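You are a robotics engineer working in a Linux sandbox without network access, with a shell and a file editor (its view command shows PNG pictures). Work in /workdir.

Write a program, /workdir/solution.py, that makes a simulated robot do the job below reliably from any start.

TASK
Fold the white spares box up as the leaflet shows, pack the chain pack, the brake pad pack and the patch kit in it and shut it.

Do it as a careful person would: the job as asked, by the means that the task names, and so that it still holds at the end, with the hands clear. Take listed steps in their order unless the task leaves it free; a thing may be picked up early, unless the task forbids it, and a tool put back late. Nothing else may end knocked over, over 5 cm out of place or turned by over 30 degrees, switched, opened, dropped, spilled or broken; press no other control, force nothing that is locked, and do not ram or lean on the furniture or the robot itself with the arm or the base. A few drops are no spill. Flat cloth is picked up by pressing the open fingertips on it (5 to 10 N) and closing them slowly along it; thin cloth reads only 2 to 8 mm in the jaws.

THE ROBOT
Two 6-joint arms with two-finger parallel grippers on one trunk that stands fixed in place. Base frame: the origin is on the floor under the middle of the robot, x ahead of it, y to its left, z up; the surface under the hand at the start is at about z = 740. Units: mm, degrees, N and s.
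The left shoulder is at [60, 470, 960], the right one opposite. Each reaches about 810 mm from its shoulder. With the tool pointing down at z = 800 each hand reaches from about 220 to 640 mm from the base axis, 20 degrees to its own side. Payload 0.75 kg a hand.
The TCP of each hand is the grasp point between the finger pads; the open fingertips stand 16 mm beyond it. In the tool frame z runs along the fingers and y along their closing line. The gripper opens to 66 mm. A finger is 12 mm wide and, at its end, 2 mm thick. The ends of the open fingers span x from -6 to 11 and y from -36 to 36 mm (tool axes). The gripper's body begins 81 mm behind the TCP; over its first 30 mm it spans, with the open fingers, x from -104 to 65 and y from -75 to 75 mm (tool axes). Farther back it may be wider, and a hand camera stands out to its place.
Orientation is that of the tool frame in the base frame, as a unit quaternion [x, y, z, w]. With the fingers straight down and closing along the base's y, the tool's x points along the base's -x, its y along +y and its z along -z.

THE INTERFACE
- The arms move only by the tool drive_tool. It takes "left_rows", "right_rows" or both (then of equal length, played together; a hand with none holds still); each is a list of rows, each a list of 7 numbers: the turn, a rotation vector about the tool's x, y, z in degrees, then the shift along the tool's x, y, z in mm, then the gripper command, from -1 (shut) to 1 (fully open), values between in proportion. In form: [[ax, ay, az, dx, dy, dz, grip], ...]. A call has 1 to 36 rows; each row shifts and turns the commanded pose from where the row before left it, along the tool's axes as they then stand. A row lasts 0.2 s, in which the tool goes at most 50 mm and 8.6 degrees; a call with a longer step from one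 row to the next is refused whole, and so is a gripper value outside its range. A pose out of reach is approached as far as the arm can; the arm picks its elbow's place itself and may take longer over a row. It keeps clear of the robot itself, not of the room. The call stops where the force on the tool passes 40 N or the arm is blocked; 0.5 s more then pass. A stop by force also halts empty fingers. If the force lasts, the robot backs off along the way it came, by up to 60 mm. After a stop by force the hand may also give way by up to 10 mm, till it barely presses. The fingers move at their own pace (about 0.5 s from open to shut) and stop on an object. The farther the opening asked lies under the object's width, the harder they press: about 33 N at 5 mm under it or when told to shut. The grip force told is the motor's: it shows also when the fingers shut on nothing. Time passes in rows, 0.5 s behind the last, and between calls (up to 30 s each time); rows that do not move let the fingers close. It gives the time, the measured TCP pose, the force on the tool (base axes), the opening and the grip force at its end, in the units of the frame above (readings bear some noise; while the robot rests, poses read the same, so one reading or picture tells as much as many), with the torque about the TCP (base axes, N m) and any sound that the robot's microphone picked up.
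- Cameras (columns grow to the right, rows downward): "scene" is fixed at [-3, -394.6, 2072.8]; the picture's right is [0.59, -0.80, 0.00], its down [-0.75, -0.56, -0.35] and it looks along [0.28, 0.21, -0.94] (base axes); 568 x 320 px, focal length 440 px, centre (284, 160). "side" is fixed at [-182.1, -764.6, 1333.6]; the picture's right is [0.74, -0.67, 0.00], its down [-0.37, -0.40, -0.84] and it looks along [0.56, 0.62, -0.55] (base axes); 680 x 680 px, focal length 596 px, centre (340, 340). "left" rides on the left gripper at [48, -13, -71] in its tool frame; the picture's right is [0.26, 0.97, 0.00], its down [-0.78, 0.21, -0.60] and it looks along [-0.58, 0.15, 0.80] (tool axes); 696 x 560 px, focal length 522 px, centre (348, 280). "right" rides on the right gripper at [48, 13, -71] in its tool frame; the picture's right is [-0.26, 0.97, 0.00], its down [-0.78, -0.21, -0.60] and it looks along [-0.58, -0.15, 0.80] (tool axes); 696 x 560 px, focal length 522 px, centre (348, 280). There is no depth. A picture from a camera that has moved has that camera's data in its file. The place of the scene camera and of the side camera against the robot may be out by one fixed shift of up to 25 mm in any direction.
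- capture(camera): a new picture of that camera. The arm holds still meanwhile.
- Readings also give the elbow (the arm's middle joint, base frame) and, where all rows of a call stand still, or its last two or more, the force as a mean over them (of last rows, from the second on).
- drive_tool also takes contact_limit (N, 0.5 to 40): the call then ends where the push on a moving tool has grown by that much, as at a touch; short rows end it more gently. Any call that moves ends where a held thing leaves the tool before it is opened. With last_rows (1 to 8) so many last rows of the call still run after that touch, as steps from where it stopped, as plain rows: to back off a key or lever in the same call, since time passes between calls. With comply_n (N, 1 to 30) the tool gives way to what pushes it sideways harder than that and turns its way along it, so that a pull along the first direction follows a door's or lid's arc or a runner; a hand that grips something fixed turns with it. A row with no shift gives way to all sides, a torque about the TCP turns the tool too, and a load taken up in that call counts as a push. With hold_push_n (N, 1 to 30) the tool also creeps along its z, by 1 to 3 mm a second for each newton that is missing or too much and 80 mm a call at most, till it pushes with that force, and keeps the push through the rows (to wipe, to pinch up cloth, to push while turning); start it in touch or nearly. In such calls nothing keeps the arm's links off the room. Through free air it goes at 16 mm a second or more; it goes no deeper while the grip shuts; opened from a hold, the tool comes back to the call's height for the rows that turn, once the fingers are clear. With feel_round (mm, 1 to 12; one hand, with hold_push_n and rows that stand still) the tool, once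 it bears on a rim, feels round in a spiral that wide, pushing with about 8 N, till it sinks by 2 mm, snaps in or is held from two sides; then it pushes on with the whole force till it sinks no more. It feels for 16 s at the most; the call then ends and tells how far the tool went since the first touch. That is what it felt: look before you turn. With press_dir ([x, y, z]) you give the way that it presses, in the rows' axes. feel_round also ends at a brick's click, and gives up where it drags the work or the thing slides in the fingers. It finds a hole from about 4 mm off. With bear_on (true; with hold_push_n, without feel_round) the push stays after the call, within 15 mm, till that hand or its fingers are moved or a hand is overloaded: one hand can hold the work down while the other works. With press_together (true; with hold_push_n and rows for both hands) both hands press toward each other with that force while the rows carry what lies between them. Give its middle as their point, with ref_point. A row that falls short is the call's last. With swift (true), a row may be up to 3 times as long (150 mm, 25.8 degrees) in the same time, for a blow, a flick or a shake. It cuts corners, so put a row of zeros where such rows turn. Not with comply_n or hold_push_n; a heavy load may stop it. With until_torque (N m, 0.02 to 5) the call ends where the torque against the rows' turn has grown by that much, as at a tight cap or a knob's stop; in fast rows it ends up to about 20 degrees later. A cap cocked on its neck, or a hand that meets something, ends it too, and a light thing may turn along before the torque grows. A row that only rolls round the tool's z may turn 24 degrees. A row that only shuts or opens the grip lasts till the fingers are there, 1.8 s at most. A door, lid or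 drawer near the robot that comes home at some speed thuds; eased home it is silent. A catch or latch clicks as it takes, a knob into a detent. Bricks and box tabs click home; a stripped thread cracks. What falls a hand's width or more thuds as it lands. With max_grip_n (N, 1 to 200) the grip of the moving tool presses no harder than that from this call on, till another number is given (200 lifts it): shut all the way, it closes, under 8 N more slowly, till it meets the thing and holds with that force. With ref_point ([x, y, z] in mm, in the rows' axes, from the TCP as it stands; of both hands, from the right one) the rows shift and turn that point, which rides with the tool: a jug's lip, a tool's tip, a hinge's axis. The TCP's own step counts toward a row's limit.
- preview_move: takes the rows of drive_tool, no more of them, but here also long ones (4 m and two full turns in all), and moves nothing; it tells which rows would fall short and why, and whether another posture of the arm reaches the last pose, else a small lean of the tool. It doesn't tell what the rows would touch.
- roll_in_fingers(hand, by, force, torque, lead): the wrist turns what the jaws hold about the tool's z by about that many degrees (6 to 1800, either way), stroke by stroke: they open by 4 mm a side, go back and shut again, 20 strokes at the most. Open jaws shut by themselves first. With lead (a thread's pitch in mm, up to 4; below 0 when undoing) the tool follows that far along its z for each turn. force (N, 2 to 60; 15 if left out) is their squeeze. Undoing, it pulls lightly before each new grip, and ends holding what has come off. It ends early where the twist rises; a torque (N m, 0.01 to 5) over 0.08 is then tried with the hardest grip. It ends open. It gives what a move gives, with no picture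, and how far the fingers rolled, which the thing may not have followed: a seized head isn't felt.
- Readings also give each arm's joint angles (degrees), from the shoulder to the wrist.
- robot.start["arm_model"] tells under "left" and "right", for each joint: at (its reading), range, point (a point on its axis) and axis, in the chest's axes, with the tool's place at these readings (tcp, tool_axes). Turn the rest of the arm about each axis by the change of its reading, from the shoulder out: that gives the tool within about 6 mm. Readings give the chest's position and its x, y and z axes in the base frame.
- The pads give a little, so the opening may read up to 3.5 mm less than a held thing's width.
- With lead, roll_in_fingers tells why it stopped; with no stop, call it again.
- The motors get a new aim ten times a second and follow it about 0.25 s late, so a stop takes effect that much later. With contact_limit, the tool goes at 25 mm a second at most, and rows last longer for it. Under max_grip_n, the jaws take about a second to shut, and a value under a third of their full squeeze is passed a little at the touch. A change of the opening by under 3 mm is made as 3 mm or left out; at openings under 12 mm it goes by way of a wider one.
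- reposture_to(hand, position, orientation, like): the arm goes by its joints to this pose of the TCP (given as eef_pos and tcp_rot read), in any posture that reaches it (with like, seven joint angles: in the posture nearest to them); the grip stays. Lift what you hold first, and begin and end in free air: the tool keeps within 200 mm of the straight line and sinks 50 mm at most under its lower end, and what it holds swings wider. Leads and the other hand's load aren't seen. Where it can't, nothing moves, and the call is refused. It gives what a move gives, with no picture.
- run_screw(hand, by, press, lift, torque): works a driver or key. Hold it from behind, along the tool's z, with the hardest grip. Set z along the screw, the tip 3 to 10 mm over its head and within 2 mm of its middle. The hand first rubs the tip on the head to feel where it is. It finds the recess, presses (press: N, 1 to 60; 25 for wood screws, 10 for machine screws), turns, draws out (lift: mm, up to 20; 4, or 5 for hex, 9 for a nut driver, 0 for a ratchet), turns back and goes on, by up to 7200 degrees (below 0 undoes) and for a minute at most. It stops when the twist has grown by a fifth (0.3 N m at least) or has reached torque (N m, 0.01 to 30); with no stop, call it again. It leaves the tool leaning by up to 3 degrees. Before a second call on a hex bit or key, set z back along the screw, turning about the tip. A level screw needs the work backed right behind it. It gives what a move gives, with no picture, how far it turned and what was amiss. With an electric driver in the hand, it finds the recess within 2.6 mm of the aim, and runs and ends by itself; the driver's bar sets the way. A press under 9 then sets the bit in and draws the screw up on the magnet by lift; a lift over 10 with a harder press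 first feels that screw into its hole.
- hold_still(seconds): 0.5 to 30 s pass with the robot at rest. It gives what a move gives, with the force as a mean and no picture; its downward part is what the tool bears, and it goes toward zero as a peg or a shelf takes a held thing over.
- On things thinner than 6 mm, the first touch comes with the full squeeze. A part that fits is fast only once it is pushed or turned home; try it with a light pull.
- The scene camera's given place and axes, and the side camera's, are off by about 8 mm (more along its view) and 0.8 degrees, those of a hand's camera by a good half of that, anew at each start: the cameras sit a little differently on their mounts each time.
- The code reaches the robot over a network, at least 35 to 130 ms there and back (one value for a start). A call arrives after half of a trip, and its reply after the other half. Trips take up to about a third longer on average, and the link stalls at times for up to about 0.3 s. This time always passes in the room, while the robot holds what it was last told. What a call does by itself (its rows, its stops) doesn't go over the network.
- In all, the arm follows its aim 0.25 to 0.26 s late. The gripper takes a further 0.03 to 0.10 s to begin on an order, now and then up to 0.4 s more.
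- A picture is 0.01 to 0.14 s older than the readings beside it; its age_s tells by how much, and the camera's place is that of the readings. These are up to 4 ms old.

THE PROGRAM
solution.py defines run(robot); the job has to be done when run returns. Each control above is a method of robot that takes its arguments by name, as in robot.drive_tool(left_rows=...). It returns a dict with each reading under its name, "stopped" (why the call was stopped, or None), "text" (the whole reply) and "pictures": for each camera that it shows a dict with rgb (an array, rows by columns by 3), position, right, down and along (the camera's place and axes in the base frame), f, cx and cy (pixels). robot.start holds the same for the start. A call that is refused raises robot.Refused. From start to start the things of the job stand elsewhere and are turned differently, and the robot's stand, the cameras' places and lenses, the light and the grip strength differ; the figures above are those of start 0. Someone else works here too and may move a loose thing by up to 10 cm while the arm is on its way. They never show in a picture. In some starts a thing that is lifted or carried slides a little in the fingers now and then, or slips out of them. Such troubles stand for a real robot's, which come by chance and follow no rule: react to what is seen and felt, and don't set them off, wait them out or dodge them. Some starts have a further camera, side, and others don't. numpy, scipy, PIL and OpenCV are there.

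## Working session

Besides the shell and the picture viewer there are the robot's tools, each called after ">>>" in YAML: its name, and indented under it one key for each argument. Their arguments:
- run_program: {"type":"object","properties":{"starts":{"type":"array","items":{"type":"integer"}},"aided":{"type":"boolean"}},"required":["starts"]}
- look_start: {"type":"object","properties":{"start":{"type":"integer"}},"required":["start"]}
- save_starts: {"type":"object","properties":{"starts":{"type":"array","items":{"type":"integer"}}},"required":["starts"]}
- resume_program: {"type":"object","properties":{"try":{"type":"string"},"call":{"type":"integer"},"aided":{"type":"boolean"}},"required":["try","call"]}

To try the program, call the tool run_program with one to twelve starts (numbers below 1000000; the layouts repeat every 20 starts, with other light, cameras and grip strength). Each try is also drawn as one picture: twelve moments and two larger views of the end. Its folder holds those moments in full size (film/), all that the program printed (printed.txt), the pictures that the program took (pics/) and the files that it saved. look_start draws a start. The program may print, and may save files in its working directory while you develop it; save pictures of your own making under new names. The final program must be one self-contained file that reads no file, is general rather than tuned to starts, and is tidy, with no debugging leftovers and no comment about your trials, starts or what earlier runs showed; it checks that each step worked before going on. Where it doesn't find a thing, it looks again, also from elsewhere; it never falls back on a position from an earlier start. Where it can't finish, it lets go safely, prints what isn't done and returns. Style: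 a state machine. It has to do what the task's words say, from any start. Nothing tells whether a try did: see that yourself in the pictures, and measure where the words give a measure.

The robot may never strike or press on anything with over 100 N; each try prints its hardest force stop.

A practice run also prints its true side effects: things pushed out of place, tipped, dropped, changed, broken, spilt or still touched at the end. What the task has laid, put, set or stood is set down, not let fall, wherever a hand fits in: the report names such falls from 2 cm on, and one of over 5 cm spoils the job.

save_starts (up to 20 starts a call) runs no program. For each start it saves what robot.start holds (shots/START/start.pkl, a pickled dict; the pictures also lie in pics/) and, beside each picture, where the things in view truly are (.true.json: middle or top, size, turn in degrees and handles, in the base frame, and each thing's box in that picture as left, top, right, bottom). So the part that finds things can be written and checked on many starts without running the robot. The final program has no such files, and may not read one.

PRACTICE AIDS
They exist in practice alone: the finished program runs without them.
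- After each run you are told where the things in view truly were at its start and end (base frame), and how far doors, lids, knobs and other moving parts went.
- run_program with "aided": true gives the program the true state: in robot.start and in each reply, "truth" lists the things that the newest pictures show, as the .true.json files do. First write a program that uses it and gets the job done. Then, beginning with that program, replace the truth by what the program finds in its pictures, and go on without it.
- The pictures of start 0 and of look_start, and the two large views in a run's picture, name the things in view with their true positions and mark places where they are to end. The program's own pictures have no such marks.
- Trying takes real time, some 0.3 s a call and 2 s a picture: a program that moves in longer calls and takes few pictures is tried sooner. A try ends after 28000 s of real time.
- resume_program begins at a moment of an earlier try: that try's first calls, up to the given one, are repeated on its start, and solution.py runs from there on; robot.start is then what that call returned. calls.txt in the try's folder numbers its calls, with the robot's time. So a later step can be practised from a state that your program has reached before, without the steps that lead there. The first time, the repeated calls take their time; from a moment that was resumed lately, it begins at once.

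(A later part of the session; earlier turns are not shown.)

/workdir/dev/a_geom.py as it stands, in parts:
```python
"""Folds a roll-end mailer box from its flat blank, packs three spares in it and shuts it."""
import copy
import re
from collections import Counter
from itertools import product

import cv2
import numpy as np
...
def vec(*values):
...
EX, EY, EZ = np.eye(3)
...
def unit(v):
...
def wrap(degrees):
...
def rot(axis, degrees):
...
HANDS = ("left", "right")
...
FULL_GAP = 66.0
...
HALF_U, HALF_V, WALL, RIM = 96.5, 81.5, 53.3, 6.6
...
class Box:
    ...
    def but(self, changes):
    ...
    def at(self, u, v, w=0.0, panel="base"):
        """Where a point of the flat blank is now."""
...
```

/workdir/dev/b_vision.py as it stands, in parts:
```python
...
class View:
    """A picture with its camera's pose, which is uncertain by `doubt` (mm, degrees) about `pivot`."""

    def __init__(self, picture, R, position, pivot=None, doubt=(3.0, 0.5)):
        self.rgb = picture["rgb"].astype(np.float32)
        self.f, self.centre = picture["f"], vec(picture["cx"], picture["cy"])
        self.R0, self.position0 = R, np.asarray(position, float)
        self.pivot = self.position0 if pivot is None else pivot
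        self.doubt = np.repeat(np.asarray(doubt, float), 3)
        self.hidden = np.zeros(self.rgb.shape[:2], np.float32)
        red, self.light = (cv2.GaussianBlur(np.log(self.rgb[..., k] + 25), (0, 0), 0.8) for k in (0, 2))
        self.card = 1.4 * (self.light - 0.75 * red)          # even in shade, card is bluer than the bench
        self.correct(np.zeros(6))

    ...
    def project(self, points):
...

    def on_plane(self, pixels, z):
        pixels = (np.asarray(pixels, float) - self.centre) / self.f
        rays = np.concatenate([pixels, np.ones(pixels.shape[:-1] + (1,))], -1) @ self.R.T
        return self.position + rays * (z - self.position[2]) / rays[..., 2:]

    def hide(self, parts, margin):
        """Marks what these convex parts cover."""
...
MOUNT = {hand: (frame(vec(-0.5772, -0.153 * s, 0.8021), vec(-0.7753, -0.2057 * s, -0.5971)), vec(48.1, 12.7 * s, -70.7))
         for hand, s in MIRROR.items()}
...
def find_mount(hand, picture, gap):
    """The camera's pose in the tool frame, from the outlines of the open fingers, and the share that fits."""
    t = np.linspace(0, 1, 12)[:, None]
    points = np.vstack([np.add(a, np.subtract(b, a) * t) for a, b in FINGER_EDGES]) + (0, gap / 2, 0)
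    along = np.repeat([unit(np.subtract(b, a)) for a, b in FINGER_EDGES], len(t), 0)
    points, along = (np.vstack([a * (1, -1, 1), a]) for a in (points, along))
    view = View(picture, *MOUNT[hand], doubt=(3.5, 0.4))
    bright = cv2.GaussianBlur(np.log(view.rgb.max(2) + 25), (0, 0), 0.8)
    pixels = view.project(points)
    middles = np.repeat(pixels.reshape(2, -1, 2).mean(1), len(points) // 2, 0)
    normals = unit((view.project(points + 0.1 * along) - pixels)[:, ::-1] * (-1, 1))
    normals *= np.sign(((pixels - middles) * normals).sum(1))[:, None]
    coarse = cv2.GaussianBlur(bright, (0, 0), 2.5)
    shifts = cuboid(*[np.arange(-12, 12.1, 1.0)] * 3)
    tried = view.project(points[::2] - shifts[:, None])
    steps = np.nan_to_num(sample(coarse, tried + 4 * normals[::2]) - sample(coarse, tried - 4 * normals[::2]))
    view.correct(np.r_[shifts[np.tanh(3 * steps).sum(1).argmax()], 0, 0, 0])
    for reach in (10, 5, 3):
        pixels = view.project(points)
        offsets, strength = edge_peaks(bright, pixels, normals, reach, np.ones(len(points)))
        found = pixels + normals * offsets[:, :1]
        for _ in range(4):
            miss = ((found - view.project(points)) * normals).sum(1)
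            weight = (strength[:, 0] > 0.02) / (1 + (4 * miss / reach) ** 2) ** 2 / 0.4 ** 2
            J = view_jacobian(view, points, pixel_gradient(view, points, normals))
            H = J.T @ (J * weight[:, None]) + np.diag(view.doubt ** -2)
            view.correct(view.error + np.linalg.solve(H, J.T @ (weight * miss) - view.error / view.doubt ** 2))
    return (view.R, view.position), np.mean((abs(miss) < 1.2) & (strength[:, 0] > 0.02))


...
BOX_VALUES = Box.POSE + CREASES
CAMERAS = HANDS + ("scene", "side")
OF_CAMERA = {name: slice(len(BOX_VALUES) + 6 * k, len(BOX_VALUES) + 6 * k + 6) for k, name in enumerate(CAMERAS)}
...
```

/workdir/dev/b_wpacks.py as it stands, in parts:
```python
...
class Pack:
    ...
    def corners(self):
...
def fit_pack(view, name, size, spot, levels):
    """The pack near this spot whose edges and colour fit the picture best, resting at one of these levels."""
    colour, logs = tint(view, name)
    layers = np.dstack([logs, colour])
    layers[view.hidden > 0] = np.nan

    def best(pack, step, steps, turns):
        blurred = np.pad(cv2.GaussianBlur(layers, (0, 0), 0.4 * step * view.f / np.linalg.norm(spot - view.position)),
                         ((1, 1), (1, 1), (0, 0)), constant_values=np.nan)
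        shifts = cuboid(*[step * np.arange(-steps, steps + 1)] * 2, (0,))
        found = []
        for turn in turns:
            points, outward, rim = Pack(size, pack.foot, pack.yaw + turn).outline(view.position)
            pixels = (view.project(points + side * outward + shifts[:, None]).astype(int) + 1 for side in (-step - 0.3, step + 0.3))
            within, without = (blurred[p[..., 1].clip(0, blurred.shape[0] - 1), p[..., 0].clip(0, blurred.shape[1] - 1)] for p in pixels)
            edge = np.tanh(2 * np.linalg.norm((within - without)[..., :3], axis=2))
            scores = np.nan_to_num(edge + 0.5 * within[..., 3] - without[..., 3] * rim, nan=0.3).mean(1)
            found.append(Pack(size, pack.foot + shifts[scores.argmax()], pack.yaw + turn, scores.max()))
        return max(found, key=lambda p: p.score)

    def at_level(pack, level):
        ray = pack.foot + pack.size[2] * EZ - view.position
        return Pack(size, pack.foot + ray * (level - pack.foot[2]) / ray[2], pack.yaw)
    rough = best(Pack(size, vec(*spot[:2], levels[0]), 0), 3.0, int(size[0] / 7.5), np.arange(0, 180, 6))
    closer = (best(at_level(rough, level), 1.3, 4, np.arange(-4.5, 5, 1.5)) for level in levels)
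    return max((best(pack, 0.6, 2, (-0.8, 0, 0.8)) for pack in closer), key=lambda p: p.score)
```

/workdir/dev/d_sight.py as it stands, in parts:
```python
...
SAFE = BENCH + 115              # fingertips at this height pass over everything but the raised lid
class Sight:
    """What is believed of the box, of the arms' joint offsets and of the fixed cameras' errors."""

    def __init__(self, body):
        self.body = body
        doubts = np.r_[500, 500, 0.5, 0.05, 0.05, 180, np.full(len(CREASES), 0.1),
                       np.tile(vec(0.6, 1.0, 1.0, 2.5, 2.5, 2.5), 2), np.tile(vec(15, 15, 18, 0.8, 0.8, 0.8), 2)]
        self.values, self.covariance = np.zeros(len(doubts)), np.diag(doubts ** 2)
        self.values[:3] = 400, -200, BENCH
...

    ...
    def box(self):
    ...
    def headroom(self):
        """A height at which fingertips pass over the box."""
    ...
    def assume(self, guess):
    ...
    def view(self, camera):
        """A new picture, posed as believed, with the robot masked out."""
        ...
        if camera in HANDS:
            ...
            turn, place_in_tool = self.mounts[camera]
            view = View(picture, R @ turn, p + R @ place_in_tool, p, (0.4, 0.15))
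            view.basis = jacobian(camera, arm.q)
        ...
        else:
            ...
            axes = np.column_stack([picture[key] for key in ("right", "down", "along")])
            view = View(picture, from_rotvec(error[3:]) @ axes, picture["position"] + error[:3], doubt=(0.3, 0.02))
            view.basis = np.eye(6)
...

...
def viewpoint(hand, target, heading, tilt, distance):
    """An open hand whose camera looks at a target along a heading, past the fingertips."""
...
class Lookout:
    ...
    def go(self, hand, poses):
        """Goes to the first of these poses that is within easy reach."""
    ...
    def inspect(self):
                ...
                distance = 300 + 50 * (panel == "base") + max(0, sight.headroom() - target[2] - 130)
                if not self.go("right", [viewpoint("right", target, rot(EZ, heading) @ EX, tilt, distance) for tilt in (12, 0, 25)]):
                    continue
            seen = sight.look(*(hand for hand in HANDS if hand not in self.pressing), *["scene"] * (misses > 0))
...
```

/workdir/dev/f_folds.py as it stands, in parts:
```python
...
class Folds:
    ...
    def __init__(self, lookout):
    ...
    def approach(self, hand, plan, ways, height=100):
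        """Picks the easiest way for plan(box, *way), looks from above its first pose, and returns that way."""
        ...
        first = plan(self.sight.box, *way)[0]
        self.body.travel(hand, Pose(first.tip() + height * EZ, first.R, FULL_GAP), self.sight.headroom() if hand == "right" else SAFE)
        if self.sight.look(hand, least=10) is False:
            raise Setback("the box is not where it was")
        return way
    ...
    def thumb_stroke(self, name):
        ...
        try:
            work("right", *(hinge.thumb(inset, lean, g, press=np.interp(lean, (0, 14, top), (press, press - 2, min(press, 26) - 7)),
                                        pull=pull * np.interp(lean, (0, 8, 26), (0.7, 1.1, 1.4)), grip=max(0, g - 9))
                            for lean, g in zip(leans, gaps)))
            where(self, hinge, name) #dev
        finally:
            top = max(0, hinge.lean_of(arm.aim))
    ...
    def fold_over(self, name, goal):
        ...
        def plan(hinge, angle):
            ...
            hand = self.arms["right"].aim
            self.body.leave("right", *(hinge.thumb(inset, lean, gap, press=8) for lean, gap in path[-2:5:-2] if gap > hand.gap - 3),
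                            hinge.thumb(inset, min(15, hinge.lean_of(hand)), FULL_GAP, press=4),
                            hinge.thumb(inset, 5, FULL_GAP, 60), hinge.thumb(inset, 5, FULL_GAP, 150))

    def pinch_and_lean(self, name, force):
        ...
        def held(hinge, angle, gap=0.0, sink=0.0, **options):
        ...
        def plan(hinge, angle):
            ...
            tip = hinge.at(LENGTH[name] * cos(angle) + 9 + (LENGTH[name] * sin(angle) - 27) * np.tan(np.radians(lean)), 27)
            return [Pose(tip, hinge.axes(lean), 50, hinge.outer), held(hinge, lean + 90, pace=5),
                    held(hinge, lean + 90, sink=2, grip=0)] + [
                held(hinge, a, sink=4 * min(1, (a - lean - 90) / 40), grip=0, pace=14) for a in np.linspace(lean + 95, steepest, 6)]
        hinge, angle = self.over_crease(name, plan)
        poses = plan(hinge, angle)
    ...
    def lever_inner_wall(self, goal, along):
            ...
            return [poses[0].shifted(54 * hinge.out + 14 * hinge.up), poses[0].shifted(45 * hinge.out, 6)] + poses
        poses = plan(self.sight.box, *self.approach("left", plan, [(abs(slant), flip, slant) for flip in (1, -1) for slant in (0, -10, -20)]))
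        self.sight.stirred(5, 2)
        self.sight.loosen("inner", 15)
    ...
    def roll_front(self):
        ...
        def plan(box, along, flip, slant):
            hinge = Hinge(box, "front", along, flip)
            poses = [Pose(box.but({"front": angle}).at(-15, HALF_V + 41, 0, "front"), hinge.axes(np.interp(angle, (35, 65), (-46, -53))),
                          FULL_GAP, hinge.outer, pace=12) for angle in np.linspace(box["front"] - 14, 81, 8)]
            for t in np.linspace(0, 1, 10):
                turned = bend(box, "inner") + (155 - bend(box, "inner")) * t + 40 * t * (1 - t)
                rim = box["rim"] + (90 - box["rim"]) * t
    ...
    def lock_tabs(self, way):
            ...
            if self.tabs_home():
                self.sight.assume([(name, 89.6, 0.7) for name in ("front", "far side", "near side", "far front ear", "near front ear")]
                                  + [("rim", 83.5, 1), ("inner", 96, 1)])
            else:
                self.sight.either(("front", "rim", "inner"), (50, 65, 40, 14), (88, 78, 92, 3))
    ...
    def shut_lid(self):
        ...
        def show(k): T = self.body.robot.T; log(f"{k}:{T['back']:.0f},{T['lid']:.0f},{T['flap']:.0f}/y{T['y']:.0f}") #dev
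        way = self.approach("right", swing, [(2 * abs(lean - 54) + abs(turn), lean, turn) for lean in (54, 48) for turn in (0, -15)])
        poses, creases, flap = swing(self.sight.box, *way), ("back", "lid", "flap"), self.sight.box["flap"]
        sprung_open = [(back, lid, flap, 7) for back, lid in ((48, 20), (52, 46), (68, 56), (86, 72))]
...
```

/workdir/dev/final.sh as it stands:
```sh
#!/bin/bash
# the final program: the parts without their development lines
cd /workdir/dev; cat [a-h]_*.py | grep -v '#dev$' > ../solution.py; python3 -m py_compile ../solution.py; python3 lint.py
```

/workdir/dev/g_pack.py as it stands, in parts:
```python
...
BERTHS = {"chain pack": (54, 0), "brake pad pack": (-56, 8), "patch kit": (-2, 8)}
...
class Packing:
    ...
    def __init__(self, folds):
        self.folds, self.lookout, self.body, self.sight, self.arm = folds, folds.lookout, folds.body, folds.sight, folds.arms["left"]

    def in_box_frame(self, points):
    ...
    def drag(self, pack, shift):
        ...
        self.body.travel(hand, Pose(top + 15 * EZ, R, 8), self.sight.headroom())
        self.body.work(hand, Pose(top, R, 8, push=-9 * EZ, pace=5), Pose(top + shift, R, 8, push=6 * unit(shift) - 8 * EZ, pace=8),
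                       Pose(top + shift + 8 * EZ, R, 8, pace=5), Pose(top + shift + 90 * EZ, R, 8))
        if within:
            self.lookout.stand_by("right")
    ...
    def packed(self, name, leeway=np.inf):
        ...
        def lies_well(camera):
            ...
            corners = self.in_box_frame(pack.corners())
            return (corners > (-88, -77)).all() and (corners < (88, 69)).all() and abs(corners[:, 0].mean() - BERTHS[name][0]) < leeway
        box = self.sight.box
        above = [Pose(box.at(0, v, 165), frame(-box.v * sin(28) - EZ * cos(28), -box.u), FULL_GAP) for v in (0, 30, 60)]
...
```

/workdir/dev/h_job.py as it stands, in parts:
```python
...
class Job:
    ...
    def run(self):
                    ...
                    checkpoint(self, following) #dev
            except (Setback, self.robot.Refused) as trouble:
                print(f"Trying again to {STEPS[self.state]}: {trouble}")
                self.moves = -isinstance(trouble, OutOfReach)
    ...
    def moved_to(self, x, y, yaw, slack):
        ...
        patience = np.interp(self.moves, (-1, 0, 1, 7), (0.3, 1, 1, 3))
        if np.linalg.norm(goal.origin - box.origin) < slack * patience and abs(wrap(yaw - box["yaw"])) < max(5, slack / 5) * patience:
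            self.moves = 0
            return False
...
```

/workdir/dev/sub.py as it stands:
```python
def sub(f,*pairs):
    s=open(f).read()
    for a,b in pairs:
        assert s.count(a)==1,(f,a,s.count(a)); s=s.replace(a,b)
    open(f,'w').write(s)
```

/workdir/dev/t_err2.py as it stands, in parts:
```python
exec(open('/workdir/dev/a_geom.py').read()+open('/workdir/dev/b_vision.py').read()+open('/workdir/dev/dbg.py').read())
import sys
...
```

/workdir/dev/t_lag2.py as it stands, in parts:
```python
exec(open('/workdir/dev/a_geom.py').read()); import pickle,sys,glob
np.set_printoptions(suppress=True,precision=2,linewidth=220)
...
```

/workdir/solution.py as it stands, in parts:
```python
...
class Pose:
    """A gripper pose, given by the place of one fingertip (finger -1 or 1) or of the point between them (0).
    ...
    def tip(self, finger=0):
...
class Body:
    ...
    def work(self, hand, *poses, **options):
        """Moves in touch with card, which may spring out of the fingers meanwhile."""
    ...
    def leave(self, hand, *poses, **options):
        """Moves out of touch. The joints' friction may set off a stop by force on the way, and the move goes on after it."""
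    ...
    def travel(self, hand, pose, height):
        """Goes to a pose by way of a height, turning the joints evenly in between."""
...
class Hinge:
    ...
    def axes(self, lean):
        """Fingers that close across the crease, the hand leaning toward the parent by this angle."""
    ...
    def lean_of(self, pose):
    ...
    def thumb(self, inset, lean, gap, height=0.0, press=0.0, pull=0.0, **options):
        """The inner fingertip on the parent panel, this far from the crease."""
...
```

```bash
cd /workdir/dev; cat > /tmp/e.py <<'E'
from sub import sub
sub('a_geom.py',('''"""Folds a roll-end mailer box from its flat blank, packs three spares in it and shuts it."""
''','''"""Folds a roll-end mailer box from its flat blank, packs three spares in it and shuts it.

A hinged model of the blank is fitted to the edges in the pictures, together with the offsets of the arms' joints.
Each crease is bent well past its right angle and held there, since card springs back. The state machine, Job,
checks the fitted box before each step and repeats what has not worked.
"""
'''))
sub('b_vision.py',('''    def on_plane(self, pixels, z):
        pixels = (np.asarray(pixels, float) - self.centre) / self.f
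        rays = np.concatenate([pixels, np.ones(pixels.shape[:-1] + (1,))], -1) @ self.R.T
        return self.position + rays * (z - self.position[2]) / rays[..., 2:]

''',''),('''CAMERAS = HANDS + ("scene", "side")''','''CAMERAS = HANDS + ("scene",)'''),
('''    def __init__(self, picture, R, position, pivot=None, doubt=(3.0, 0.5)):''','''    def __init__(self, picture, R, position, doubt, pivot=None):'''),
('''View(picture, *MOUNT[hand], doubt=(3.5, 0.4))''','''View(picture, *MOUNT[hand], (3.5, 0.4))'''))
sub('b_wpacks.py',('''            pixels = (view.project(points + side * outward + shifts[:, None]).astype(int) + 1 for side in (-step - 0.3, step + 0.3))
            within, without = (blurred[p[..., 1].clip(0, blurred.shape[0] - 1), p[..., 0].clip(0, blurred.shape[1] - 1)] for p in pixels)
''','''            pixels = ((view.project(points + side * outward + shifts[:, None]).astype(int) + 1).clip(0, last_pixel)
                      for side in (-step - 0.3, step + 0.3))
            within, without = (blurred[p[..., 1], p[..., 0]] for p in pixels)
'''),('''    layers[view.hidden > 0] = np.nan
''','''    layers[view.hidden > 0] = np.nan
    last_pixel = np.add(layers.shape[1::-1], 1)
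'''))
sub('d_sight.py',('''                if not self.go("right", [viewpoint("right", target, rot(EZ, heading) @ EX, tilt, distance) for tilt in (12, 0, 25)]):
''','''                poses = [viewpoint("right", target, rot(EZ, heading) @ EX, tilt, distance) for tilt in (12, 0, 25)]
                if not self.go("right", poses):
'''),
('''np.tile(vec(15, 15, 18, 0.8, 0.8, 0.8), 2)]''','''15, 15, 18, 0.8, 0.8, 0.8]'''),
('''View(picture, R @ turn, p + R @ place_in_tool, p, (0.4, 0.15))''','''View(picture, R @ turn, p + R @ place_in_tool, (0.4, 0.15), p)'''),
('''picture["position"] + error[:3], doubt=(0.3, 0.02))''','''picture["position"] + error[:3], (0.3, 0.02))'''),
("the fixed cameras' errors","the scene camera's errors"))
sub('f_folds.py',('''        self.body.travel(hand, Pose(first.tip() + height * EZ, first.R, FULL_GAP), self.sight.headroom() if hand == "right" else SAFE)
''','''        self.body.travel(hand, Pose(first.tip() + height * EZ, first.R, FULL_GAP),
                         self.sight.headroom() if hand == "right" else SAFE)
'''),
('''        try:
            work("right", *(hinge.thumb(inset, lean, g, press=np.interp(lean, (0, 14, top), (press, press - 2, min(press, 26) - 7)),
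                                        pull=pull * np.interp(lean, (0, 8, 26), (0.7, 1.1, 1.4)), grip=max(0, g - 9))
                            for lean, g in zip(leans, gaps)))
''','''        presses = np.interp(leans, (0, 14, top), (press, press - 2, min(press, 26) - 7))
        try:
            work("right", *(hinge.thumb(inset, lean, g, press=force, pull=pull * np.interp(lean, (0, 8, 26), (0.7, 1.1, 1.4)),
                                        grip=max(0, g - 9)) for lean, g, force in zip(leans, gaps, presses)))
'''),
('''            self.body.leave("right", *(hinge.thumb(inset, lean, gap, press=8) for lean, gap in path[-2:5:-2] if gap > hand.gap - 3),
                            hinge.thumb(inset, min(15, hinge.lean_of(hand)), FULL_GAP, press=4),
''','''            back = [hinge.thumb(inset, lean, gap, press=8) for lean, gap in path[-2:5:-2] if gap > hand.gap - 3]
            self.body.leave("right", *back, hinge.thumb(inset, min(15, hinge.lean_of(hand)), FULL_GAP, press=4),
'''),
('''            return [Pose(tip, hinge.axes(lean), 50, hinge.outer), held(hinge, lean + 90, pace=5),
                    held(hinge, lean + 90, sink=2, grip=0)] + [
                held(hinge, a, sink=4 * min(1, (a - lean - 90) / 40), grip=0, pace=14) for a in np.linspace(lean + 95, steepest, 6)]
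''','''            arc = [held(hinge, a, sink=4 * min(1, (a - lean - 90) / 40), grip=0, pace=14)
                   for a in np.linspace(lean + 95, steepest, 6)]
            return [Pose(tip, hinge.axes(lean), 50, hinge.outer), held(hinge, lean + 90, pace=5),
                    held(hinge, lean + 90, sink=2, grip=0)] + arc
'''),
('''        poses = plan(self.sight.box, *self.approach("left", plan, [(abs(slant), flip, slant) for flip in (1, -1) for slant in (0, -10, -20)]))
''','''        way = self.approach("left", plan, [(abs(slant), flip, slant) for flip in (1, -1) for slant in (0, -10, -20)])
        poses = plan(self.sight.box, *way)
'''),
('''            poses = [Pose(box.but({"front": angle}).at(-15, HALF_V + 41, 0, "front"), hinge.axes(np.interp(angle, (35, 65), (-46, -53))),
                          FULL_GAP, hinge.outer, pace=12) for angle in np.linspace(box["front"] - 14, 81, 8)]
''','''            poses = [Pose(box.but({"front": angle}).at(-15, HALF_V + 41, 0, "front"),
                          hinge.axes(np.interp(angle, (35, 65), (-46, -53))), FULL_GAP, hinge.outer, pace=12)
                     for angle in np.linspace(box["front"] - 14, 81, 8)]
'''),
('''                self.sight.assume([(name, 89.6, 0.7) for name in ("front", "far side", "near side", "far front ear", "near front ear")]
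                                  + [("rim", 83.5, 1), ("inner", 96, 1)])
''','''                locked = ("front", "far side", "near side", "far front ear", "near front ear")
                self.sight.assume([(name, 89.6, 0.7) for name in locked] + [("rim", 83.5, 1), ("inner", 96, 1)])
'''),
('''        way = self.approach("right", swing, [(2 * abs(lean - 54) + abs(turn), lean, turn) for lean in (54, 48) for turn in (0, -15)])
''','''        ways = [(2 * abs(lean - 54) + abs(turn), lean, turn) for lean in (54, 48) for turn in (0, -15)]
        way = self.approach("right", swing, ways)
'''))
sub('g_pack.py',('''        self.folds, self.lookout, self.body, self.sight, self.arm = folds, folds.lookout, folds.body, folds.sight, folds.arms["left"]
''','''        self.folds, self.lookout, self.body, self.sight = folds, folds.lookout, folds.body, folds.sight
        self.arm = folds.arms["left"]
'''),
('''        self.body.work(hand, Pose(top, R, 8, push=-9 * EZ, pace=5), Pose(top + shift, R, 8, push=6 * unit(shift) - 8 * EZ, pace=8),
''','''        self.body.work(hand, Pose(top, R, 8, push=-9 * EZ, pace=5),
                       Pose(top + shift, R, 8, push=6 * unit(shift) - 8 * EZ, pace=8),
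'''),
('''            return (corners > (-88, -77)).all() and (corners < (88, 69)).all() and abs(corners[:, 0].mean() - BERTHS[name][0]) < leeway
''','''            clear = (corners > (-88, -77)).all() and (corners < (88, 69)).all()
            return clear and abs(corners[:, 0].mean() - BERTHS[name][0]) < leeway
'''))
sub('h_job.py',('''        if np.linalg.norm(goal.origin - box.origin) < slack * patience and abs(wrap(yaw - box["yaw"])) < max(5, slack / 5) * patience:
''','''        if max(np.linalg.norm(goal.origin - box.origin) / slack, abs(wrap(yaw - box["yaw"])) / max(5, slack / 5)) < patience:
'''))
E
PYTHONPATH=. python3 /tmp/e.py; ./final.sh; cd /workdir; sed -n '/^def fit_pack/,/^# ---/p' solution.py | head -30; sed -n '/def pick/,/def holds/p' solution.py
```

```text
2040 lines; 0 over 130; longest 130
def fit_pack(view, name, size, spot, levels):
    """The pack near this spot whose edges and colour fit the picture best, resting at one of these levels."""
    colour, logs = tint(view, name)
    layers = np.dstack([logs, colour])
    layers[view.hidden > 0] = np.nan
    last_pixel = np.add(layers.shape[1::-1], 1)

    def best(pack, step, steps, turns):
        blurred = np.pad(cv2.GaussianBlur(layers, (0, 0), 0.4 * step * view.f / np.linalg.norm(spot - view.position)),
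                         ((1, 1), (1, 1), (0, 0)), constant_values=np.nan)
        shifts = cuboid(*[step * np.arange(-steps, steps + 1)] * 2, (0,))
        found = []
        for turn in turns:
            points, outward, rim = Pack(size, pack.foot, pack.yaw + turn).outline(view.position)
            pixels = ((view.project(points + side * outward + shifts[:, None]).astype(int) + 1).clip(0, last_pixel)
                      for side in (-step - 0.3, step + 0.3))
            within, without = (blurred[p[..., 1], p[..., 0]] for p in pixels)
            edge = np.tanh(2 * np.linalg.norm((within - without)[..., :3], axis=2))
            scores = np.nan_to_num(edge + 0.5 * within[..., 3] - without[..., 3] * rim, nan=0.3).mean(1)
            found.append(Pack(size, pack.foot + shifts[scores.argmax()], pack.yaw + turn, scores.max()))
        return max(found, key=lambda p: p.score)

    def at_level(pack, level):
        ray = pack.foot + pack.size[2] * EZ - view.position
        return Pack(size, pack.foot + ray * (level - pack.foot[2]) / ray[2], pack.yaw)
    rough = best(Pack(size, vec(*spot[:2], levels[0]), 0), 3.0, int(size[0] / 7.5), np.arange(0, 180, 6))
    closer = (best(at_level(rough, level), 1.3, 4, np.arange(-4.5, 5, 1.5)) for level in levels)
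    return max((best(pack, 0.6, 2, (-0.8, 0, 0.8)) for pack in closer), key=lambda p: p.score)


    def pick(self, name):
        """Takes a pack in the way that suits its berth. Returns the hand's pose and its tilt."""
        pack = self.find(name)
        for _ in range(3):
            gap = min(FULL_GAP, pack.size[1] + (9 if self.over_floor(pack.foot) else 18))
            toward = unit(SHOULDER["left"] - pack.foot) + EY
            cost, tilt = min((t + sum(self.arm.strain([pose.shifted(80 * EZ), pose]) for pose in (
                gripping(pack, t, gap, toward), self.setting_down(name, t))), t) for t in (22, 28, 34))
            fingers = self.in_box_frame(np.array([gripping(pack, tilt, gap, toward).tip(finger) for finger in (1, -1)]))
            if self.over_floor(pack.foot) and (cost == np.inf or (abs(fingers) > FINGER_ROOM + (pack.foot[2] - FLOOR) / 2).any()):
                self.drag(pack, 30 * unit((self.sight.box.origin - pack.foot) * (1, 1, 0)))
                raise Setback(f"the {name} lay where the fingers don't get at it")
            self.body.travel("left", gripping(pack, tilt, gap, toward).shifted(80 * EZ), SAFE)
            again = self.seen_in(self.sight.view("left"), name) or self.find(name)
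            moved, pack = np.linalg.norm(again.foot - pack.foot), again
            if moved < 20:
                break
        pose = gripping(pack, tilt, gap, toward, pace=10)
        self.body.move("left", pose.shifted(25 * EZ), pose)
        self.body.grip("left", Pose(pose.tip(), pose.R, gap, grip=0), force=GENTLE)
        self.check_grip(name)
        return Pose(pose.tip(), pose.R, pack.size[1], grip=0), tilt

    def holds(self, name):
```

```bash
cd /workdir/dev; cat > /tmp/e.py <<'E'
from sub import sub
sub('h_job.py',('''            except (Setback, self.robot.Refused) as trouble:
''','''            except (Setback, self.robot.Refused, ValueError) as trouble:
'''))
E
PYTHONPATH=. python3 /tmp/e.py; ./final.sh; cp ../solution.py final_v1.py.txt; md5sum ../solution.py
```

```text
2040 lines; 0 over 130; longest 130
68bf1ca30655ddfa0b414d7dd6a52604  ../solution.py
```

>>> run_program:
  starts: [201,202,203,204,205,206,207,208,209,210]

```text
start 201: the program ran to its end; ended at 1324 s after 543 calls; force stops 0; side effects: none; picture: runs/111_start201/film.png
truly, at the start (base frame, mm): white spares box middle [431.0, -94.0, 741.0], turned 152.0 degrees; chain pack middle [488.0, 261.0, 759.0], turned -96.0 degrees; white spares box inside top [430.0, -96.0, 743.0], turned 152.0 degrees; brake pad pack middle [400.0, 273.0, 758.0], turned -99.0 degrees; patch kit middle [316.0, 284.0, 758.0], turned -103.0 degrees; white spares box back wall middle [380.0, -190.0, 741.0], turned to -0.0 degrees (shut 90.0, open 0.0); white spares box right side middle [322.0, -37.0, 741.0], turned to 0.0 degrees (shut 90.0, open 0.0); white spares box right back ear middle [272.0, -132.0, 741.0], turned to 0.0 degrees (shut 90.0, open 0.0);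 white spares box left side middle [540.0, -152.0, 741.0], turned to 0.0 degrees (shut 90.0, open 0.0); white spares box front wall middle [481.0, 2.0, 741.0], turned to -0.0 degrees (shut 90.0, open 0.0); white spares box left back ear middle [489.0, -247.0, 741.0], turned to 0.0 degrees (shut 90.0, open 0.0); spares board middle [400.0, 273.0, 744.0], turned -97.0 degrees; white spares box lid middle [332.0, -281.0, 741.0], turned to -0.0 degrees (shut 90.0, open 0.0); white spares box wall top middle [495.0, 28.0, 741.0], turned to -0.0 degrees (shut 90.0, open 0.0); white spares box right front ear middle [372.0, 58.0, 741.0], turned to -0.0 degrees (shut 90.0, open 0.0); white spares box left front ear middle [590.0, -57.0, 741.0], turned to -0.0 degrees (shut 90.0, open 0.0)
truly, at the end (base frame, mm): white spares box middle [349.0, -128.0, 741.0], turned 178.0 degrees; chain pack middle [403.0, -130.0, 753.0], turned -93.0 degrees; white spares box inside top [349.0, -129.0, 743.0], turned 178.0 degrees; brake pad pack middle [294.0, -118.0, 752.0], turned -91.0 degrees; patch kit middle [347.0, -119.0, 752.0], turned -92.0 degrees; white spares box back wall middle [346.0, -210.0, 768.0], turned to 87.7 degrees (shut 90.0, open 0.0); white spares box right back ear middle [279.0, -204.0, 768.0], turned to 89.6 degrees (shut 90.0, open 0.0); white spares box left back ear middle [413.0, -209.0, 768.0], turned to 89.5 degrees (shut 90.0, open 0.0); spares board middle [400.0, 273.0, 744.0], turned -97.0 degrees; white spares box lid middle [349.0, -135.0, 793.0], turned to 93.5 degrees (shut 90.0, open 0.0); white spares box right lid wing middle [258.0, -129.0, 772.0], turned to 92.2 degrees (shut 90.0, open 0.0); white spares box right side middle [252.0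, -124.0, 768.0], turned to 89.5 degrees (shut 90.0, open 0.0); white spares box wall top middle [352.0, -49.0, 795.0], turned to 83.9 degrees (shut 90.0, open 0.0); white spares box left lid wing middle [440.0, -135.0, 772.0], turned to 93.0 degrees (shut 90.0, open 0.0); white spares box left side middle [445.0, -131.0, 768.0], turned to 90.6 degrees (shut 90.0, open 0.0); white spares box right front ear middle [285.0, -47.0, 768.0], turned to 89.6 degrees (shut 90.0, open 0.0)
truly, parts that move: white spares box back wall turns from 90 (shut) to 0 (open) degrees: -0 at the start, -0.5 to 90.6 on the way, 87.7 at the end; white spares box right side turns from 90 (shut) to 0 (open) degrees: 0 at the start, 0 to 145.8 on the way, 89.5 at the end; white spares box right back ear turns from 90 (shut) to 0 (open) degrees: 0 at the start, -22.6 to 158.1 on the way, 89.6 at the end; white spares box left side turns from 90 (shut) to 0 (open) degrees: 0 at the start, 0 to 151.6 on the way, 90.6 at the end; white spares box front wall turns from 90 (shut) to 0 (open) degrees: -0 at the start, -1.9 to 90.5 on the way, 89.5 at the end; white spares box left back ear turns from 90 (shut) to 0 (open) degrees: 0 at the start, -40.7 to 156.6 on the way, 89.5 at the end; white spares box lid turns from 90 (shut) to 0 (open) degrees: -0 at the start, -0.2 to 93.5 on the way, 93.5 at the end; white spares box wall top turns from 90 (shut) to 0 (open) degrees: -0 at the start, -0.1 to 137.3 on the way, 83.9 at the end
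The box is folded, packed and shut.

start 202: the program ran to its end; ended at 1281 s after 509 calls; force stops 0; side effects: none; picture: runs/111_start202/film.png
truly, at the start (base frame, mm): white spares box middle [361.0, -222.0, 741.0], turned -175.0 degrees; chain pack middle [466.0, 124.0, 759.0], turned -79.0 degrees; white spares box inside top [361.0, -224.0, 743.0], turned -175.0 degrees; brake pad pack middle [380.0, 109.0, 758.0], turned -82.0 degrees; patch kit middle [296.0, 95.0, 758.0], turned -86.0 degrees; spares board middle [380.0, 109.0, 744.0], turned -80.0 degrees; white spares box inner wall middle [348.0, -55.0, 741.0], turned to -0.0 degrees (shut 90.0, open 0.0); white spares box wall top middle [350.0, -85.0, 741.0], turned to -0.0 degrees (shut 90.0, open 0.0); white spares box front wall middle [353.0, -114.0, 741.0], turned to -0.0 degrees (shut 90.0, open 0.0); white spares box right front ear middle [230.0, -125.0, 741.0], turned to -0.0 degrees (shut 90.0, open 0.0); white spares box right side middle [238.0, -232.0, 741.0], turned to 0.0 degrees (shut 90.0, open 0.0); white spares box left front ear middle [475.0, -105.0, 741.0], turned to -0.0 degrees (shut 90.0, open 0.0); white spares box back wall middle [370.0, -330.0, 741.0], turned to -0.0 degrees (shut 90.0, open 0.0); white spares box right back ear middle [247.0, -339.0, 741.0], turned to 0.0 degrees (shut 90.0, open 0.0); white spares box left side middle [484.0, -213.0, 741.0], turned to 0.0 degrees (shut 90.0, open 0.0); white spares box left back ear middle [492.0, -320.0, 741.0], turned to 0.0 degrees (shut 90.0, open 0.0)
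truly, at the end (base frame, mm): white spares box middle [336.0, -130.0, 741.0], turned 177.0 degrees; chain pack middle [387.0, -134.0, 753.0], turned -93.0 degrees; white spares box inside top [336.0, -132.0, 743.0], turned 177.0 degrees; brake pad pack middle [279.0, -120.0, 752.0], turned -93.0 degrees; patch kit middle [332.0, -120.0, 752.0], turned -94.0 degrees; white spares box back wall middle [332.0, -213.0, 768.0], turned to 88.4 degrees (shut 90.0, open 0.0); white spares box right back ear middle [265.0, -205.0, 768.0], turned to 89.5 degrees (shut 90.0, open 0.0); white spares box left back ear middle [399.0, -212.0, 768.0], turned to 90.4 degrees (shut 90.0, open 0.0); white spares box lid middle [336.0, -137.0, 791.0], turned to 94.0 degrees (shut 90.0, open 0.0); spares board middle [380.0, 109.0, 744.0], turned -80.0 degrees; white spares box right lid wing middle [246.0, -129.0, 771.0], turned to 94.5 degrees (shut 90.0, open 0.0); white spares box right side middle [240.0, -125.0, 768.0], turned to 89.6 degrees (shut 90.0, open 0.0); white spares box left lid wing middle [427.0, -140.0, 771.0], turned to 93.3 degrees (shut 90.0, open 0.0); white spares box wall top middle [341.0, -52.0, 795.0], turned to 84.5 degrees (shut 90.0, open 0.0); white spares box left side middle [433.0, -136.0, 768.0], turned to 89.7 degrees (shut 90.0, open 0.0); white spares box right front ear middle [274.0, -48.0, 768.0], turned to 89.6 degrees (shut 90.0, open 0.0)
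truly, parts that move: white spares box inner wall turns from 90 (shut) to 0 (open) degrees: -0 at the start, -0 to 106 on the way, 94.7 at the end; white spares box wall top turns from 90 (shut) to 0 (open) degrees: -0 at the start, -0.1 to 134.5 on the way, 84.5 at the end; white spares box front wall turns from 90 (shut) to 0 (open) degrees: -0 at the start, -3.6 to 90.4 on the way, 89.5 at the end; white spares box right front ear turns from 90 (shut) to 0 (open) degrees: -0 at the start, -27.8 to 150.5 on the way, 89.6 at the end; white spares box right side turns from 90 (shut) to 0 (open) degrees: 0 at the start, 0 to 148.1 on the way, 89.6 at the end; white spares box left front ear turns from 90 (shut) to 0 (open) degrees: -0 at the start, -27.3 to 150.7 on the way, 89.6 at the end; white spares box back wall turns from 90 (shut) to 0 (open) degrees: -0 at the start, -1 to 90.5 on the way, 88.4 at the end; white spares box right back ear turns from 90 (shut) to 0 (open) degrees: 0 at the start, -27.8 to 157.7 on the way, 89.5 at the end
The box is folded, packed and shut.

start 203: the program ran to its end; ended at 1421 s after 585 calls; force stops 0; side effects: none; picture: runs/111_start203/film.png
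truly, at the start (base frame, mm): white spares box middle [411.0, -222.0, 741.0], turned 174.0 degrees; chain pack middle [454.0, 134.0, 759.0], turned -82.0 degrees; white spares box inside top [411.0, -224.0, 743.0], turned 174.0 degrees; brake pad pack middle [366.0, 124.0, 758.0], turned -86.0 degrees; patch kit middle [282.0, 115.0, 758.0], turned -89.0 degrees; spares board middle [366.0, 124.0, 744.0], turned -84.0 degrees; white spares box inner wall middle [430.0, -55.0, 741.0], turned to -0.0 degrees (shut 90.0, open 0.0); white spares box wall top middle [426.0, -85.0, 741.0], turned to -0.0 degrees (shut 90.0, open 0.0); white spares box back wall middle [400.0, -330.0, 741.0], turned to -0.0 degrees (shut 90.0, open 0.0); white spares box right side middle [289.0, -209.0, 741.0], turned to 0.0 degrees (shut 90.0, open 0.0); white spares box right back ear middle [278.0, -316.0, 741.0], turned to 0.0 degrees (shut 90.0, open 0.0); white spares box front wall middle [423.0, -114.0, 741.0], turned to -0.0 degrees (shut 90.0, open 0.0); white spares box right front ear middle [301.0, -102.0, 741.0], turned to -0.0 degrees (shut 90.0, open 0.0); white spares box left side middle [534.0, -235.0, 741.0], turned to 0.0 degrees (shut 90.0, open 0.0); white spares box left back ear middle [522.0, -342.0, 741.0], turned to 0.0 degrees (shut 90.0, open 0.0); white spares box lid middle [389.0, -432.0, 741.0], turned to 0.0 degrees (shut 90.0, open 0.0)
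truly, at the end (base frame, mm): white spares box middle [347.0, -117.0, 741.0], turned 178.0 degrees; chain pack middle [400.0, -120.0, 753.0], turned -92.0 degrees; white spares box inside top [347.0, -119.0, 743.0], turned 178.0 degrees; brake pad pack middle [291.0, -107.0, 752.0], turned -91.0 degrees; patch kit middle [343.0, -110.0, 752.0], turned -92.0 degrees; white spares box back wall middle [344.0, -200.0, 768.0], turned to 87.7 degrees (shut 90.0, open 0.0); white spares box right back ear middle [277.0, -193.0, 768.0], turned to 89.5 degrees (shut 90.0, open 0.0); spares board middle [366.0, 124.0, 744.0], turned -84.0 degrees; white spares box left back ear middle [412.0, -198.0, 768.0], turned to 89.5 degrees (shut 90.0, open 0.0); white spares box lid middle [347.0, -125.0, 793.0], turned to 93.4 degrees (shut 90.0, open 0.0); white spares box right lid wing middle [256.0, -118.0, 772.0], turned to 91.9 degrees (shut 90.0, open 0.0); white spares box right side middle [251.0, -114.0, 768.0], turned to 89.5 degrees (shut 90.0, open 0.0); white spares box wall top middle [350.0, -39.0, 795.0], turned to 82.5 degrees (shut 90.0, open 0.0); white spares box left lid wing middle [438.0, -125.0, 772.0], turned to 92.7 degrees (shut 90.0, open 0.0); white spares box left side middle [444.0, -121.0, 768.0], turned to 90.4 degrees (shut 90.0, open 0.0); white spares box right front ear middle [283.0, -37.0, 768.0], turned to 89.6 degrees (shut 90.0, open 0.0)
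truly, parts that move: white spares box inner wall turns from 90 (shut) to 0 (open) degrees: -0 at the start, -0 to 107.2 on the way, 96.7 at the end; white spares box wall top turns from 90 (shut) to 0 (open) degrees: -0 at the start, -0.1 to 135 on the way, 82.5 at the end; white spares box back wall turns from 90 (shut) to 0 (open) degrees: -0 at the start, -4.3 to 90.6 on the way, 87.7 at the end; white spares box right side turns from 90 (shut) to 0 (open) degrees: 0 at the start, 0 to 144.1 on the way, 89.5 at the end; white spares box right back ear turns from 90 (shut) to 0 (open) degrees: 0 at the start, -17.8 to 157.9 on the way, 89.5 at the end; white spares box front wall turns from 90 (shut) to 0 (open) degrees: -0 at the start, -2.1 to 90.5 on the way, 89.5 at the end; white spares box right front ear turns from 90 (shut) to 0 (open) degrees: -0 at the start, -17.6 to 150 on the way, 89.6 at the end; white spares box left side turns from 90 (shut) to 0 (open) degrees: 0 at the start, 0 to 148.4 on the way, 90.4 at the end
The box is folded, packed and shut.

start 204: the program ran to its end; ended at 1389 s after 588 calls; force stops 1, the hardest at 43 N; side effects: none; picture: runs/111_start204/film.png
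truly, at the start (base frame, mm): white spares box middle [393.0, -241.0, 741.0], turned -169.0 degrees; chain pack middle [471.0, 88.0, 759.0], turned -78.0 degrees; white spares box inside top [394.0, -242.0, 743.0], turned -169.0 degrees; brake pad pack middle [385.0, 72.0, 758.0], turned -82.0 degrees; patch kit middle [301.0, 57.0, 758.0], turned -85.0 degrees; white spares box back wall middle [415.0, -347.0, 741.0], turned to -0.0 degrees (shut 90.0, open 0.0); white spares box right side middle [272.0, -265.0, 741.0], turned to 0.0 degrees (shut 90.0, open 0.0); white spares box right back ear middle [294.0, -370.0, 741.0], turned to 0.0 degrees (shut 90.0, open 0.0); spares board middle [385.0, 72.0, 744.0], turned -80.0 degrees; white spares box left side middle [514.0, -216.0, 741.0], turned to 0.0 degrees (shut 90.0, open 0.0); white spares box front wall middle [372.0, -134.0, 741.0], turned to -0.0 degrees (shut 90.0, open 0.0); white spares box left back ear middle [535.0, -321.0, 741.0], turned to 0.0 degrees (shut 90.0, open 0.0); white spares box lid middle [435.0, -448.0, 741.0], turned to 0.0 degrees (shut 90.0, open 0.0); white spares box right front ear middle [251.0, -160.0, 741.0], turned to -0.0 degrees (shut 90.0, open 0.0); white spares box wall top middle [366.0, -105.0, 741.0], turned to -0.0 degrees (shut 90.0, open 0.0); white spares box right lid wing middle [326.0, -473.0, 741.0], turned to 0.0 degrees (shut 90.0, open 0.0)
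truly, at the end (base frame, mm): white spares box middle [358.0, -120.0, 741.0], turned 178.0 degrees; chain pack middle [411.0, -124.0, 753.0], turned -93.0 degrees; white spares box inside top [358.0, -122.0, 743.0], turned 178.0 degrees; brake pad pack middle [300.0, -113.0, 752.0], turned -90.0 degrees; patch kit middle [354.0, -114.0, 752.0], turned -92.0 degrees; white spares box back wall middle [355.0, -203.0, 768.0], turned to 87.7 degrees (shut 90.0, open 0.0); white spares box right back ear middle [288.0, -196.0, 768.0], turned to 89.5 degrees (shut 90.0, open 0.0); white spares box left back ear middle [422.0, -201.0, 768.0], turned to 89.9 degrees (shut 90.0, open 0.0); white spares box lid middle [358.0, -127.0, 793.0], turned to 93.6 degrees (shut 90.0, open 0.0); spares board middle [385.0, 72.0, 744.0], turned -80.0 degrees; white spares box right lid wing middle [268.0, -121.0, 772.0], turned to 94.6 degrees (shut 90.0, open 0.0); white spares box right side middle [262.0, -117.0, 768.0], turned to 89.7 degrees (shut 90.0, open 0.0); white spares box wall top middle [361.0, -42.0, 795.0], turned to 83.1 degrees (shut 90.0, open 0.0); white spares box left lid wing middle [449.0, -128.0, 772.0], turned to 92.1 degrees (shut 90.0, open 0.0); white spares box left side middle [455.0, -124.0, 768.0], turned to 89.7 degrees (shut 90.0, open 0.0); white spares box right front ear middle [294.0, -39.0, 768.0], turned to 89.6 degrees (shut 90.0, open 0.0)
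truly, parts that move: white spares box back wall turns from 90 (shut) to 0 (open) degrees: -0 at the start, -1 to 90.5 on the way, 87.7 at the end; white spares box right side turns from 90 (shut) to 0 (open) degrees: 0 at the start, 0 to 144.9 on the way, 89.7 at the end; white spares box right back ear turns from 90 (shut) to 0 (open) degrees: 0 at the start, -20.1 to 158 on the way, 89.5 at the end; white spares box left side turns from 90 (shut) to 0 (open) degrees: 0 at the start, 0 to 148.2 on the way, 89.7 at the end; white spares box front wall turns from 90 (shut) to 0 (open) degrees: -0 at the start, -2.6 to 90.5 on the way, 89.5 at the end; white spares box left back ear turns from 90 (shut) to 0 (open) degrees: 0 at the start, -27.9 to 157.5 on the way, 89.9 at the end; white spares box lid turns from 90 (shut) to 0 (open) degrees: 0 at the start, -0.2 to 93.6 on the way, 93.6 at the end; white spares box right front ear turns from 90 (shut) to 0 (open) degrees: -0 at the start, -19.9 to 150.1 on the way, 89.6 at the end
The box is folded, packed and shut.

start 205: the program ran to its end; ended at 1291 s after 524 calls; force stops 0; side effects: none; picture: runs/111_start205/film.png
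truly, at the start (base frame, mm): white spares box middle [453.0, -96.0, 741.0], turned -169.0 degrees; chain pack middle [480.0, 256.0, 759.0], turned -94.0 degrees; white spares box inside top [453.0, -98.0, 743.0], turned -169.0 degrees; brake pad pack middle [393.0, 264.0, 758.0], turned -97.0 degrees; patch kit middle [308.0, 272.0, 758.0], turned -101.0 degrees; spares board middle [393.0, 264.0, 744.0], turned -95.0 degrees; white spares box right front ear middle [312.0, -14.0, 741.0], turned to -0.0 degrees (shut 90.0, open 0.0); white spares box right side middle [332.0, -119.0, 741.0], turned to 0.0 degrees (shut 90.0, open 0.0); white spares box front wall middle [432.0, 10.0, 741.0], turned to -0.0 degrees (shut 90.0, open 0.0); white spares box wall top middle [427.0, 39.0, 741.0], turned to -0.0 degrees (shut 90.0, open 0.0); white spares box inner wall middle [421.0, 68.0, 741.0], turned to -0.0 degrees (shut 90.0, open 0.0); white spares box right back ear middle [352.0, -225.0, 741.0], turned to 0.0 degrees (shut 90.0, open 0.0); white spares box back wall middle [473.0, -203.0, 741.0], turned to -0.0 degrees (shut 90.0, open 0.0); white spares box left front ear middle [553.0, 32.0, 741.0], turned to -0.0 degrees (shut 90.0, open 0.0); white spares box left side middle [574.0, -73.0, 741.0], turned to 0.0 degrees (shut 90.0, open 0.0); white spares box right lid wing middle [382.0, -328.0, 741.0], turned to 0.0 degrees (shut 90.0, open 0.0)
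truly, at the end (base frame, mm): white spares box middle [349.0, -126.0, 741.0], turned 177.0 degrees; chain pack middle [405.0, -128.0, 753.0], turned -93.0 degrees; brake pad pack middle [294.0, -117.0, 752.0], turned -90.0 degrees; patch kit middle [349.0, -118.0, 752.0], turned -93.0 degrees; white spares box back wall middle [345.0, -208.0, 768.0], turned to 87.4 degrees (shut 90.0, open 0.0); white spares box right back ear middle [278.0, -201.0, 768.0], turned to 89.5 degrees (shut 90.0, open 0.0); spares board middle [393.0, 264.0, 744.0], turned -95.0 degrees; white spares box left back ear middle [412.0, -207.0, 767.0], turned to 89.5 degrees (shut 90.0, open 0.0); white spares box lid middle [349.0, -133.0, 798.0], turned to 89.9 degrees (shut 90.0, open 0.0); white spares box right lid wing middle [257.0, -124.0, 778.0], turned to 90.1 degrees (shut 90.0, open 0.0); white spares box wall top middle [353.0, -47.0, 795.0], turned to 82.8 degrees (shut 90.0, open 0.0); white spares box right side middle [253.0, -121.0, 768.0], turned to 89.9 degrees (shut 90.0, open 0.0); white spares box left lid wing middle [441.0, -133.0, 778.0], turned to 91.0 degrees (shut 90.0, open 0.0); white spares box left side middle [445.0, -130.0, 768.0], turned to 91.0 degrees (shut 90.0, open 0.0); white spares box front wall middle [353.0, -44.0, 768.0], turned to 89.5 degrees (shut 90.0, open 0.0); white spares box lid flap middle [353.0, -56.0, 780.0], turned to 89.4 degrees (shut 90.0, open 0.0)
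truly, parts that move: white spares box right front ear turns from 90 (shut) to 0 (open) degrees: -0 at the start, -27.8 to 149.5 on the way, 89.6 at the end; white spares box right side turns from 90 (shut) to 0 (open) degrees: 0 at the start, 0 to 148.2 on the way, 89.9 at the end; white spares box front wall turns from 90 (shut) to 0 (open) degrees: -0 at the start, -1.8 to 90.4 on the way, 89.5 at the end; white spares box wall top turns from 90 (shut) to 0 (open) degrees: -0 at the start, -0.1 to 128.8 on the way, 82.8 at the end; white spares box inner wall turns from 90 (shut) to 0 (open) degrees: -0 at the start, -0 to 108.8 on the way, 96.4 at the end; white spares box right back ear turns from 90 (shut) to 0 (open) degrees: 0 at the start, -27.9 to 157.7 on the way, 89.5 at the end; white spares box back wall turns from 90 (shut) to 0 (open) degrees: -0 at the start, -6.3 to 90.6 on the way, 87.4 at the end; white spares box left front ear turns from 90 (shut) to 0 (open) degrees: -0 at the start, -35.5 to 150.2 on the way, 89.6 at the end
The box is folded, packed and shut.

start 206: the program ran to its end; ended at 1353 s after 546 calls; force stops 0; side effects: none; picture: runs/111_start206/film.png
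truly, at the start (base frame, mm): white spares box middle [384.0, -226.0, 741.0], turned 176.0 degrees; chain pack middle [500.0, 50.0, 759.0], turned -97.0 degrees; white spares box inside top [384.0, -228.0, 743.0], turned 176.0 degrees; brake pad pack middle [413.0, 63.0, 758.0], turned -100.0 degrees; patch kit middle [329.0, 75.0, 758.0], turned -104.0 degrees; white spares box back wall middle [377.0, -334.0, 741.0], turned to -0.0 degrees (shut 90.0, open 0.0); white spares box left back ear middle [500.0, -342.0, 741.0], turned to 0.0 degrees (shut 90.0, open 0.0); white spares box left side middle [507.0, -234.0, 741.0], turned to 0.0 degrees (shut 90.0, open 0.0); white spares box lid middle [370.0, -437.0, 741.0], turned to 0.0 degrees (shut 90.0, open 0.0); white spares box right back ear middle [254.0, -325.0, 741.0], turned to 0.0 degrees (shut 90.0, open 0.0); white spares box right side middle [261.0, -218.0, 741.0], turned to 0.0 degrees (shut 90.0, open 0.0); white spares box left lid wing middle [482.0, -448.0, 741.0], turned to 0.0 degrees (shut 90.0, open 0.0); white spares box front wall middle [392.0, -118.0, 741.0], turned to -0.0 degrees (shut 90.0, open 0.0); white spares box right lid wing middle [258.0, -433.0, 741.0], turned to 0.0 degrees (shut 90.0, open 0.0); spares board middle [413.0, 63.0, 744.0], turned -98.0 degrees; white spares box left front ear middle [514.0, -127.0, 741.0], turned to -0.0 degrees (shut 90.0, open 0.0)
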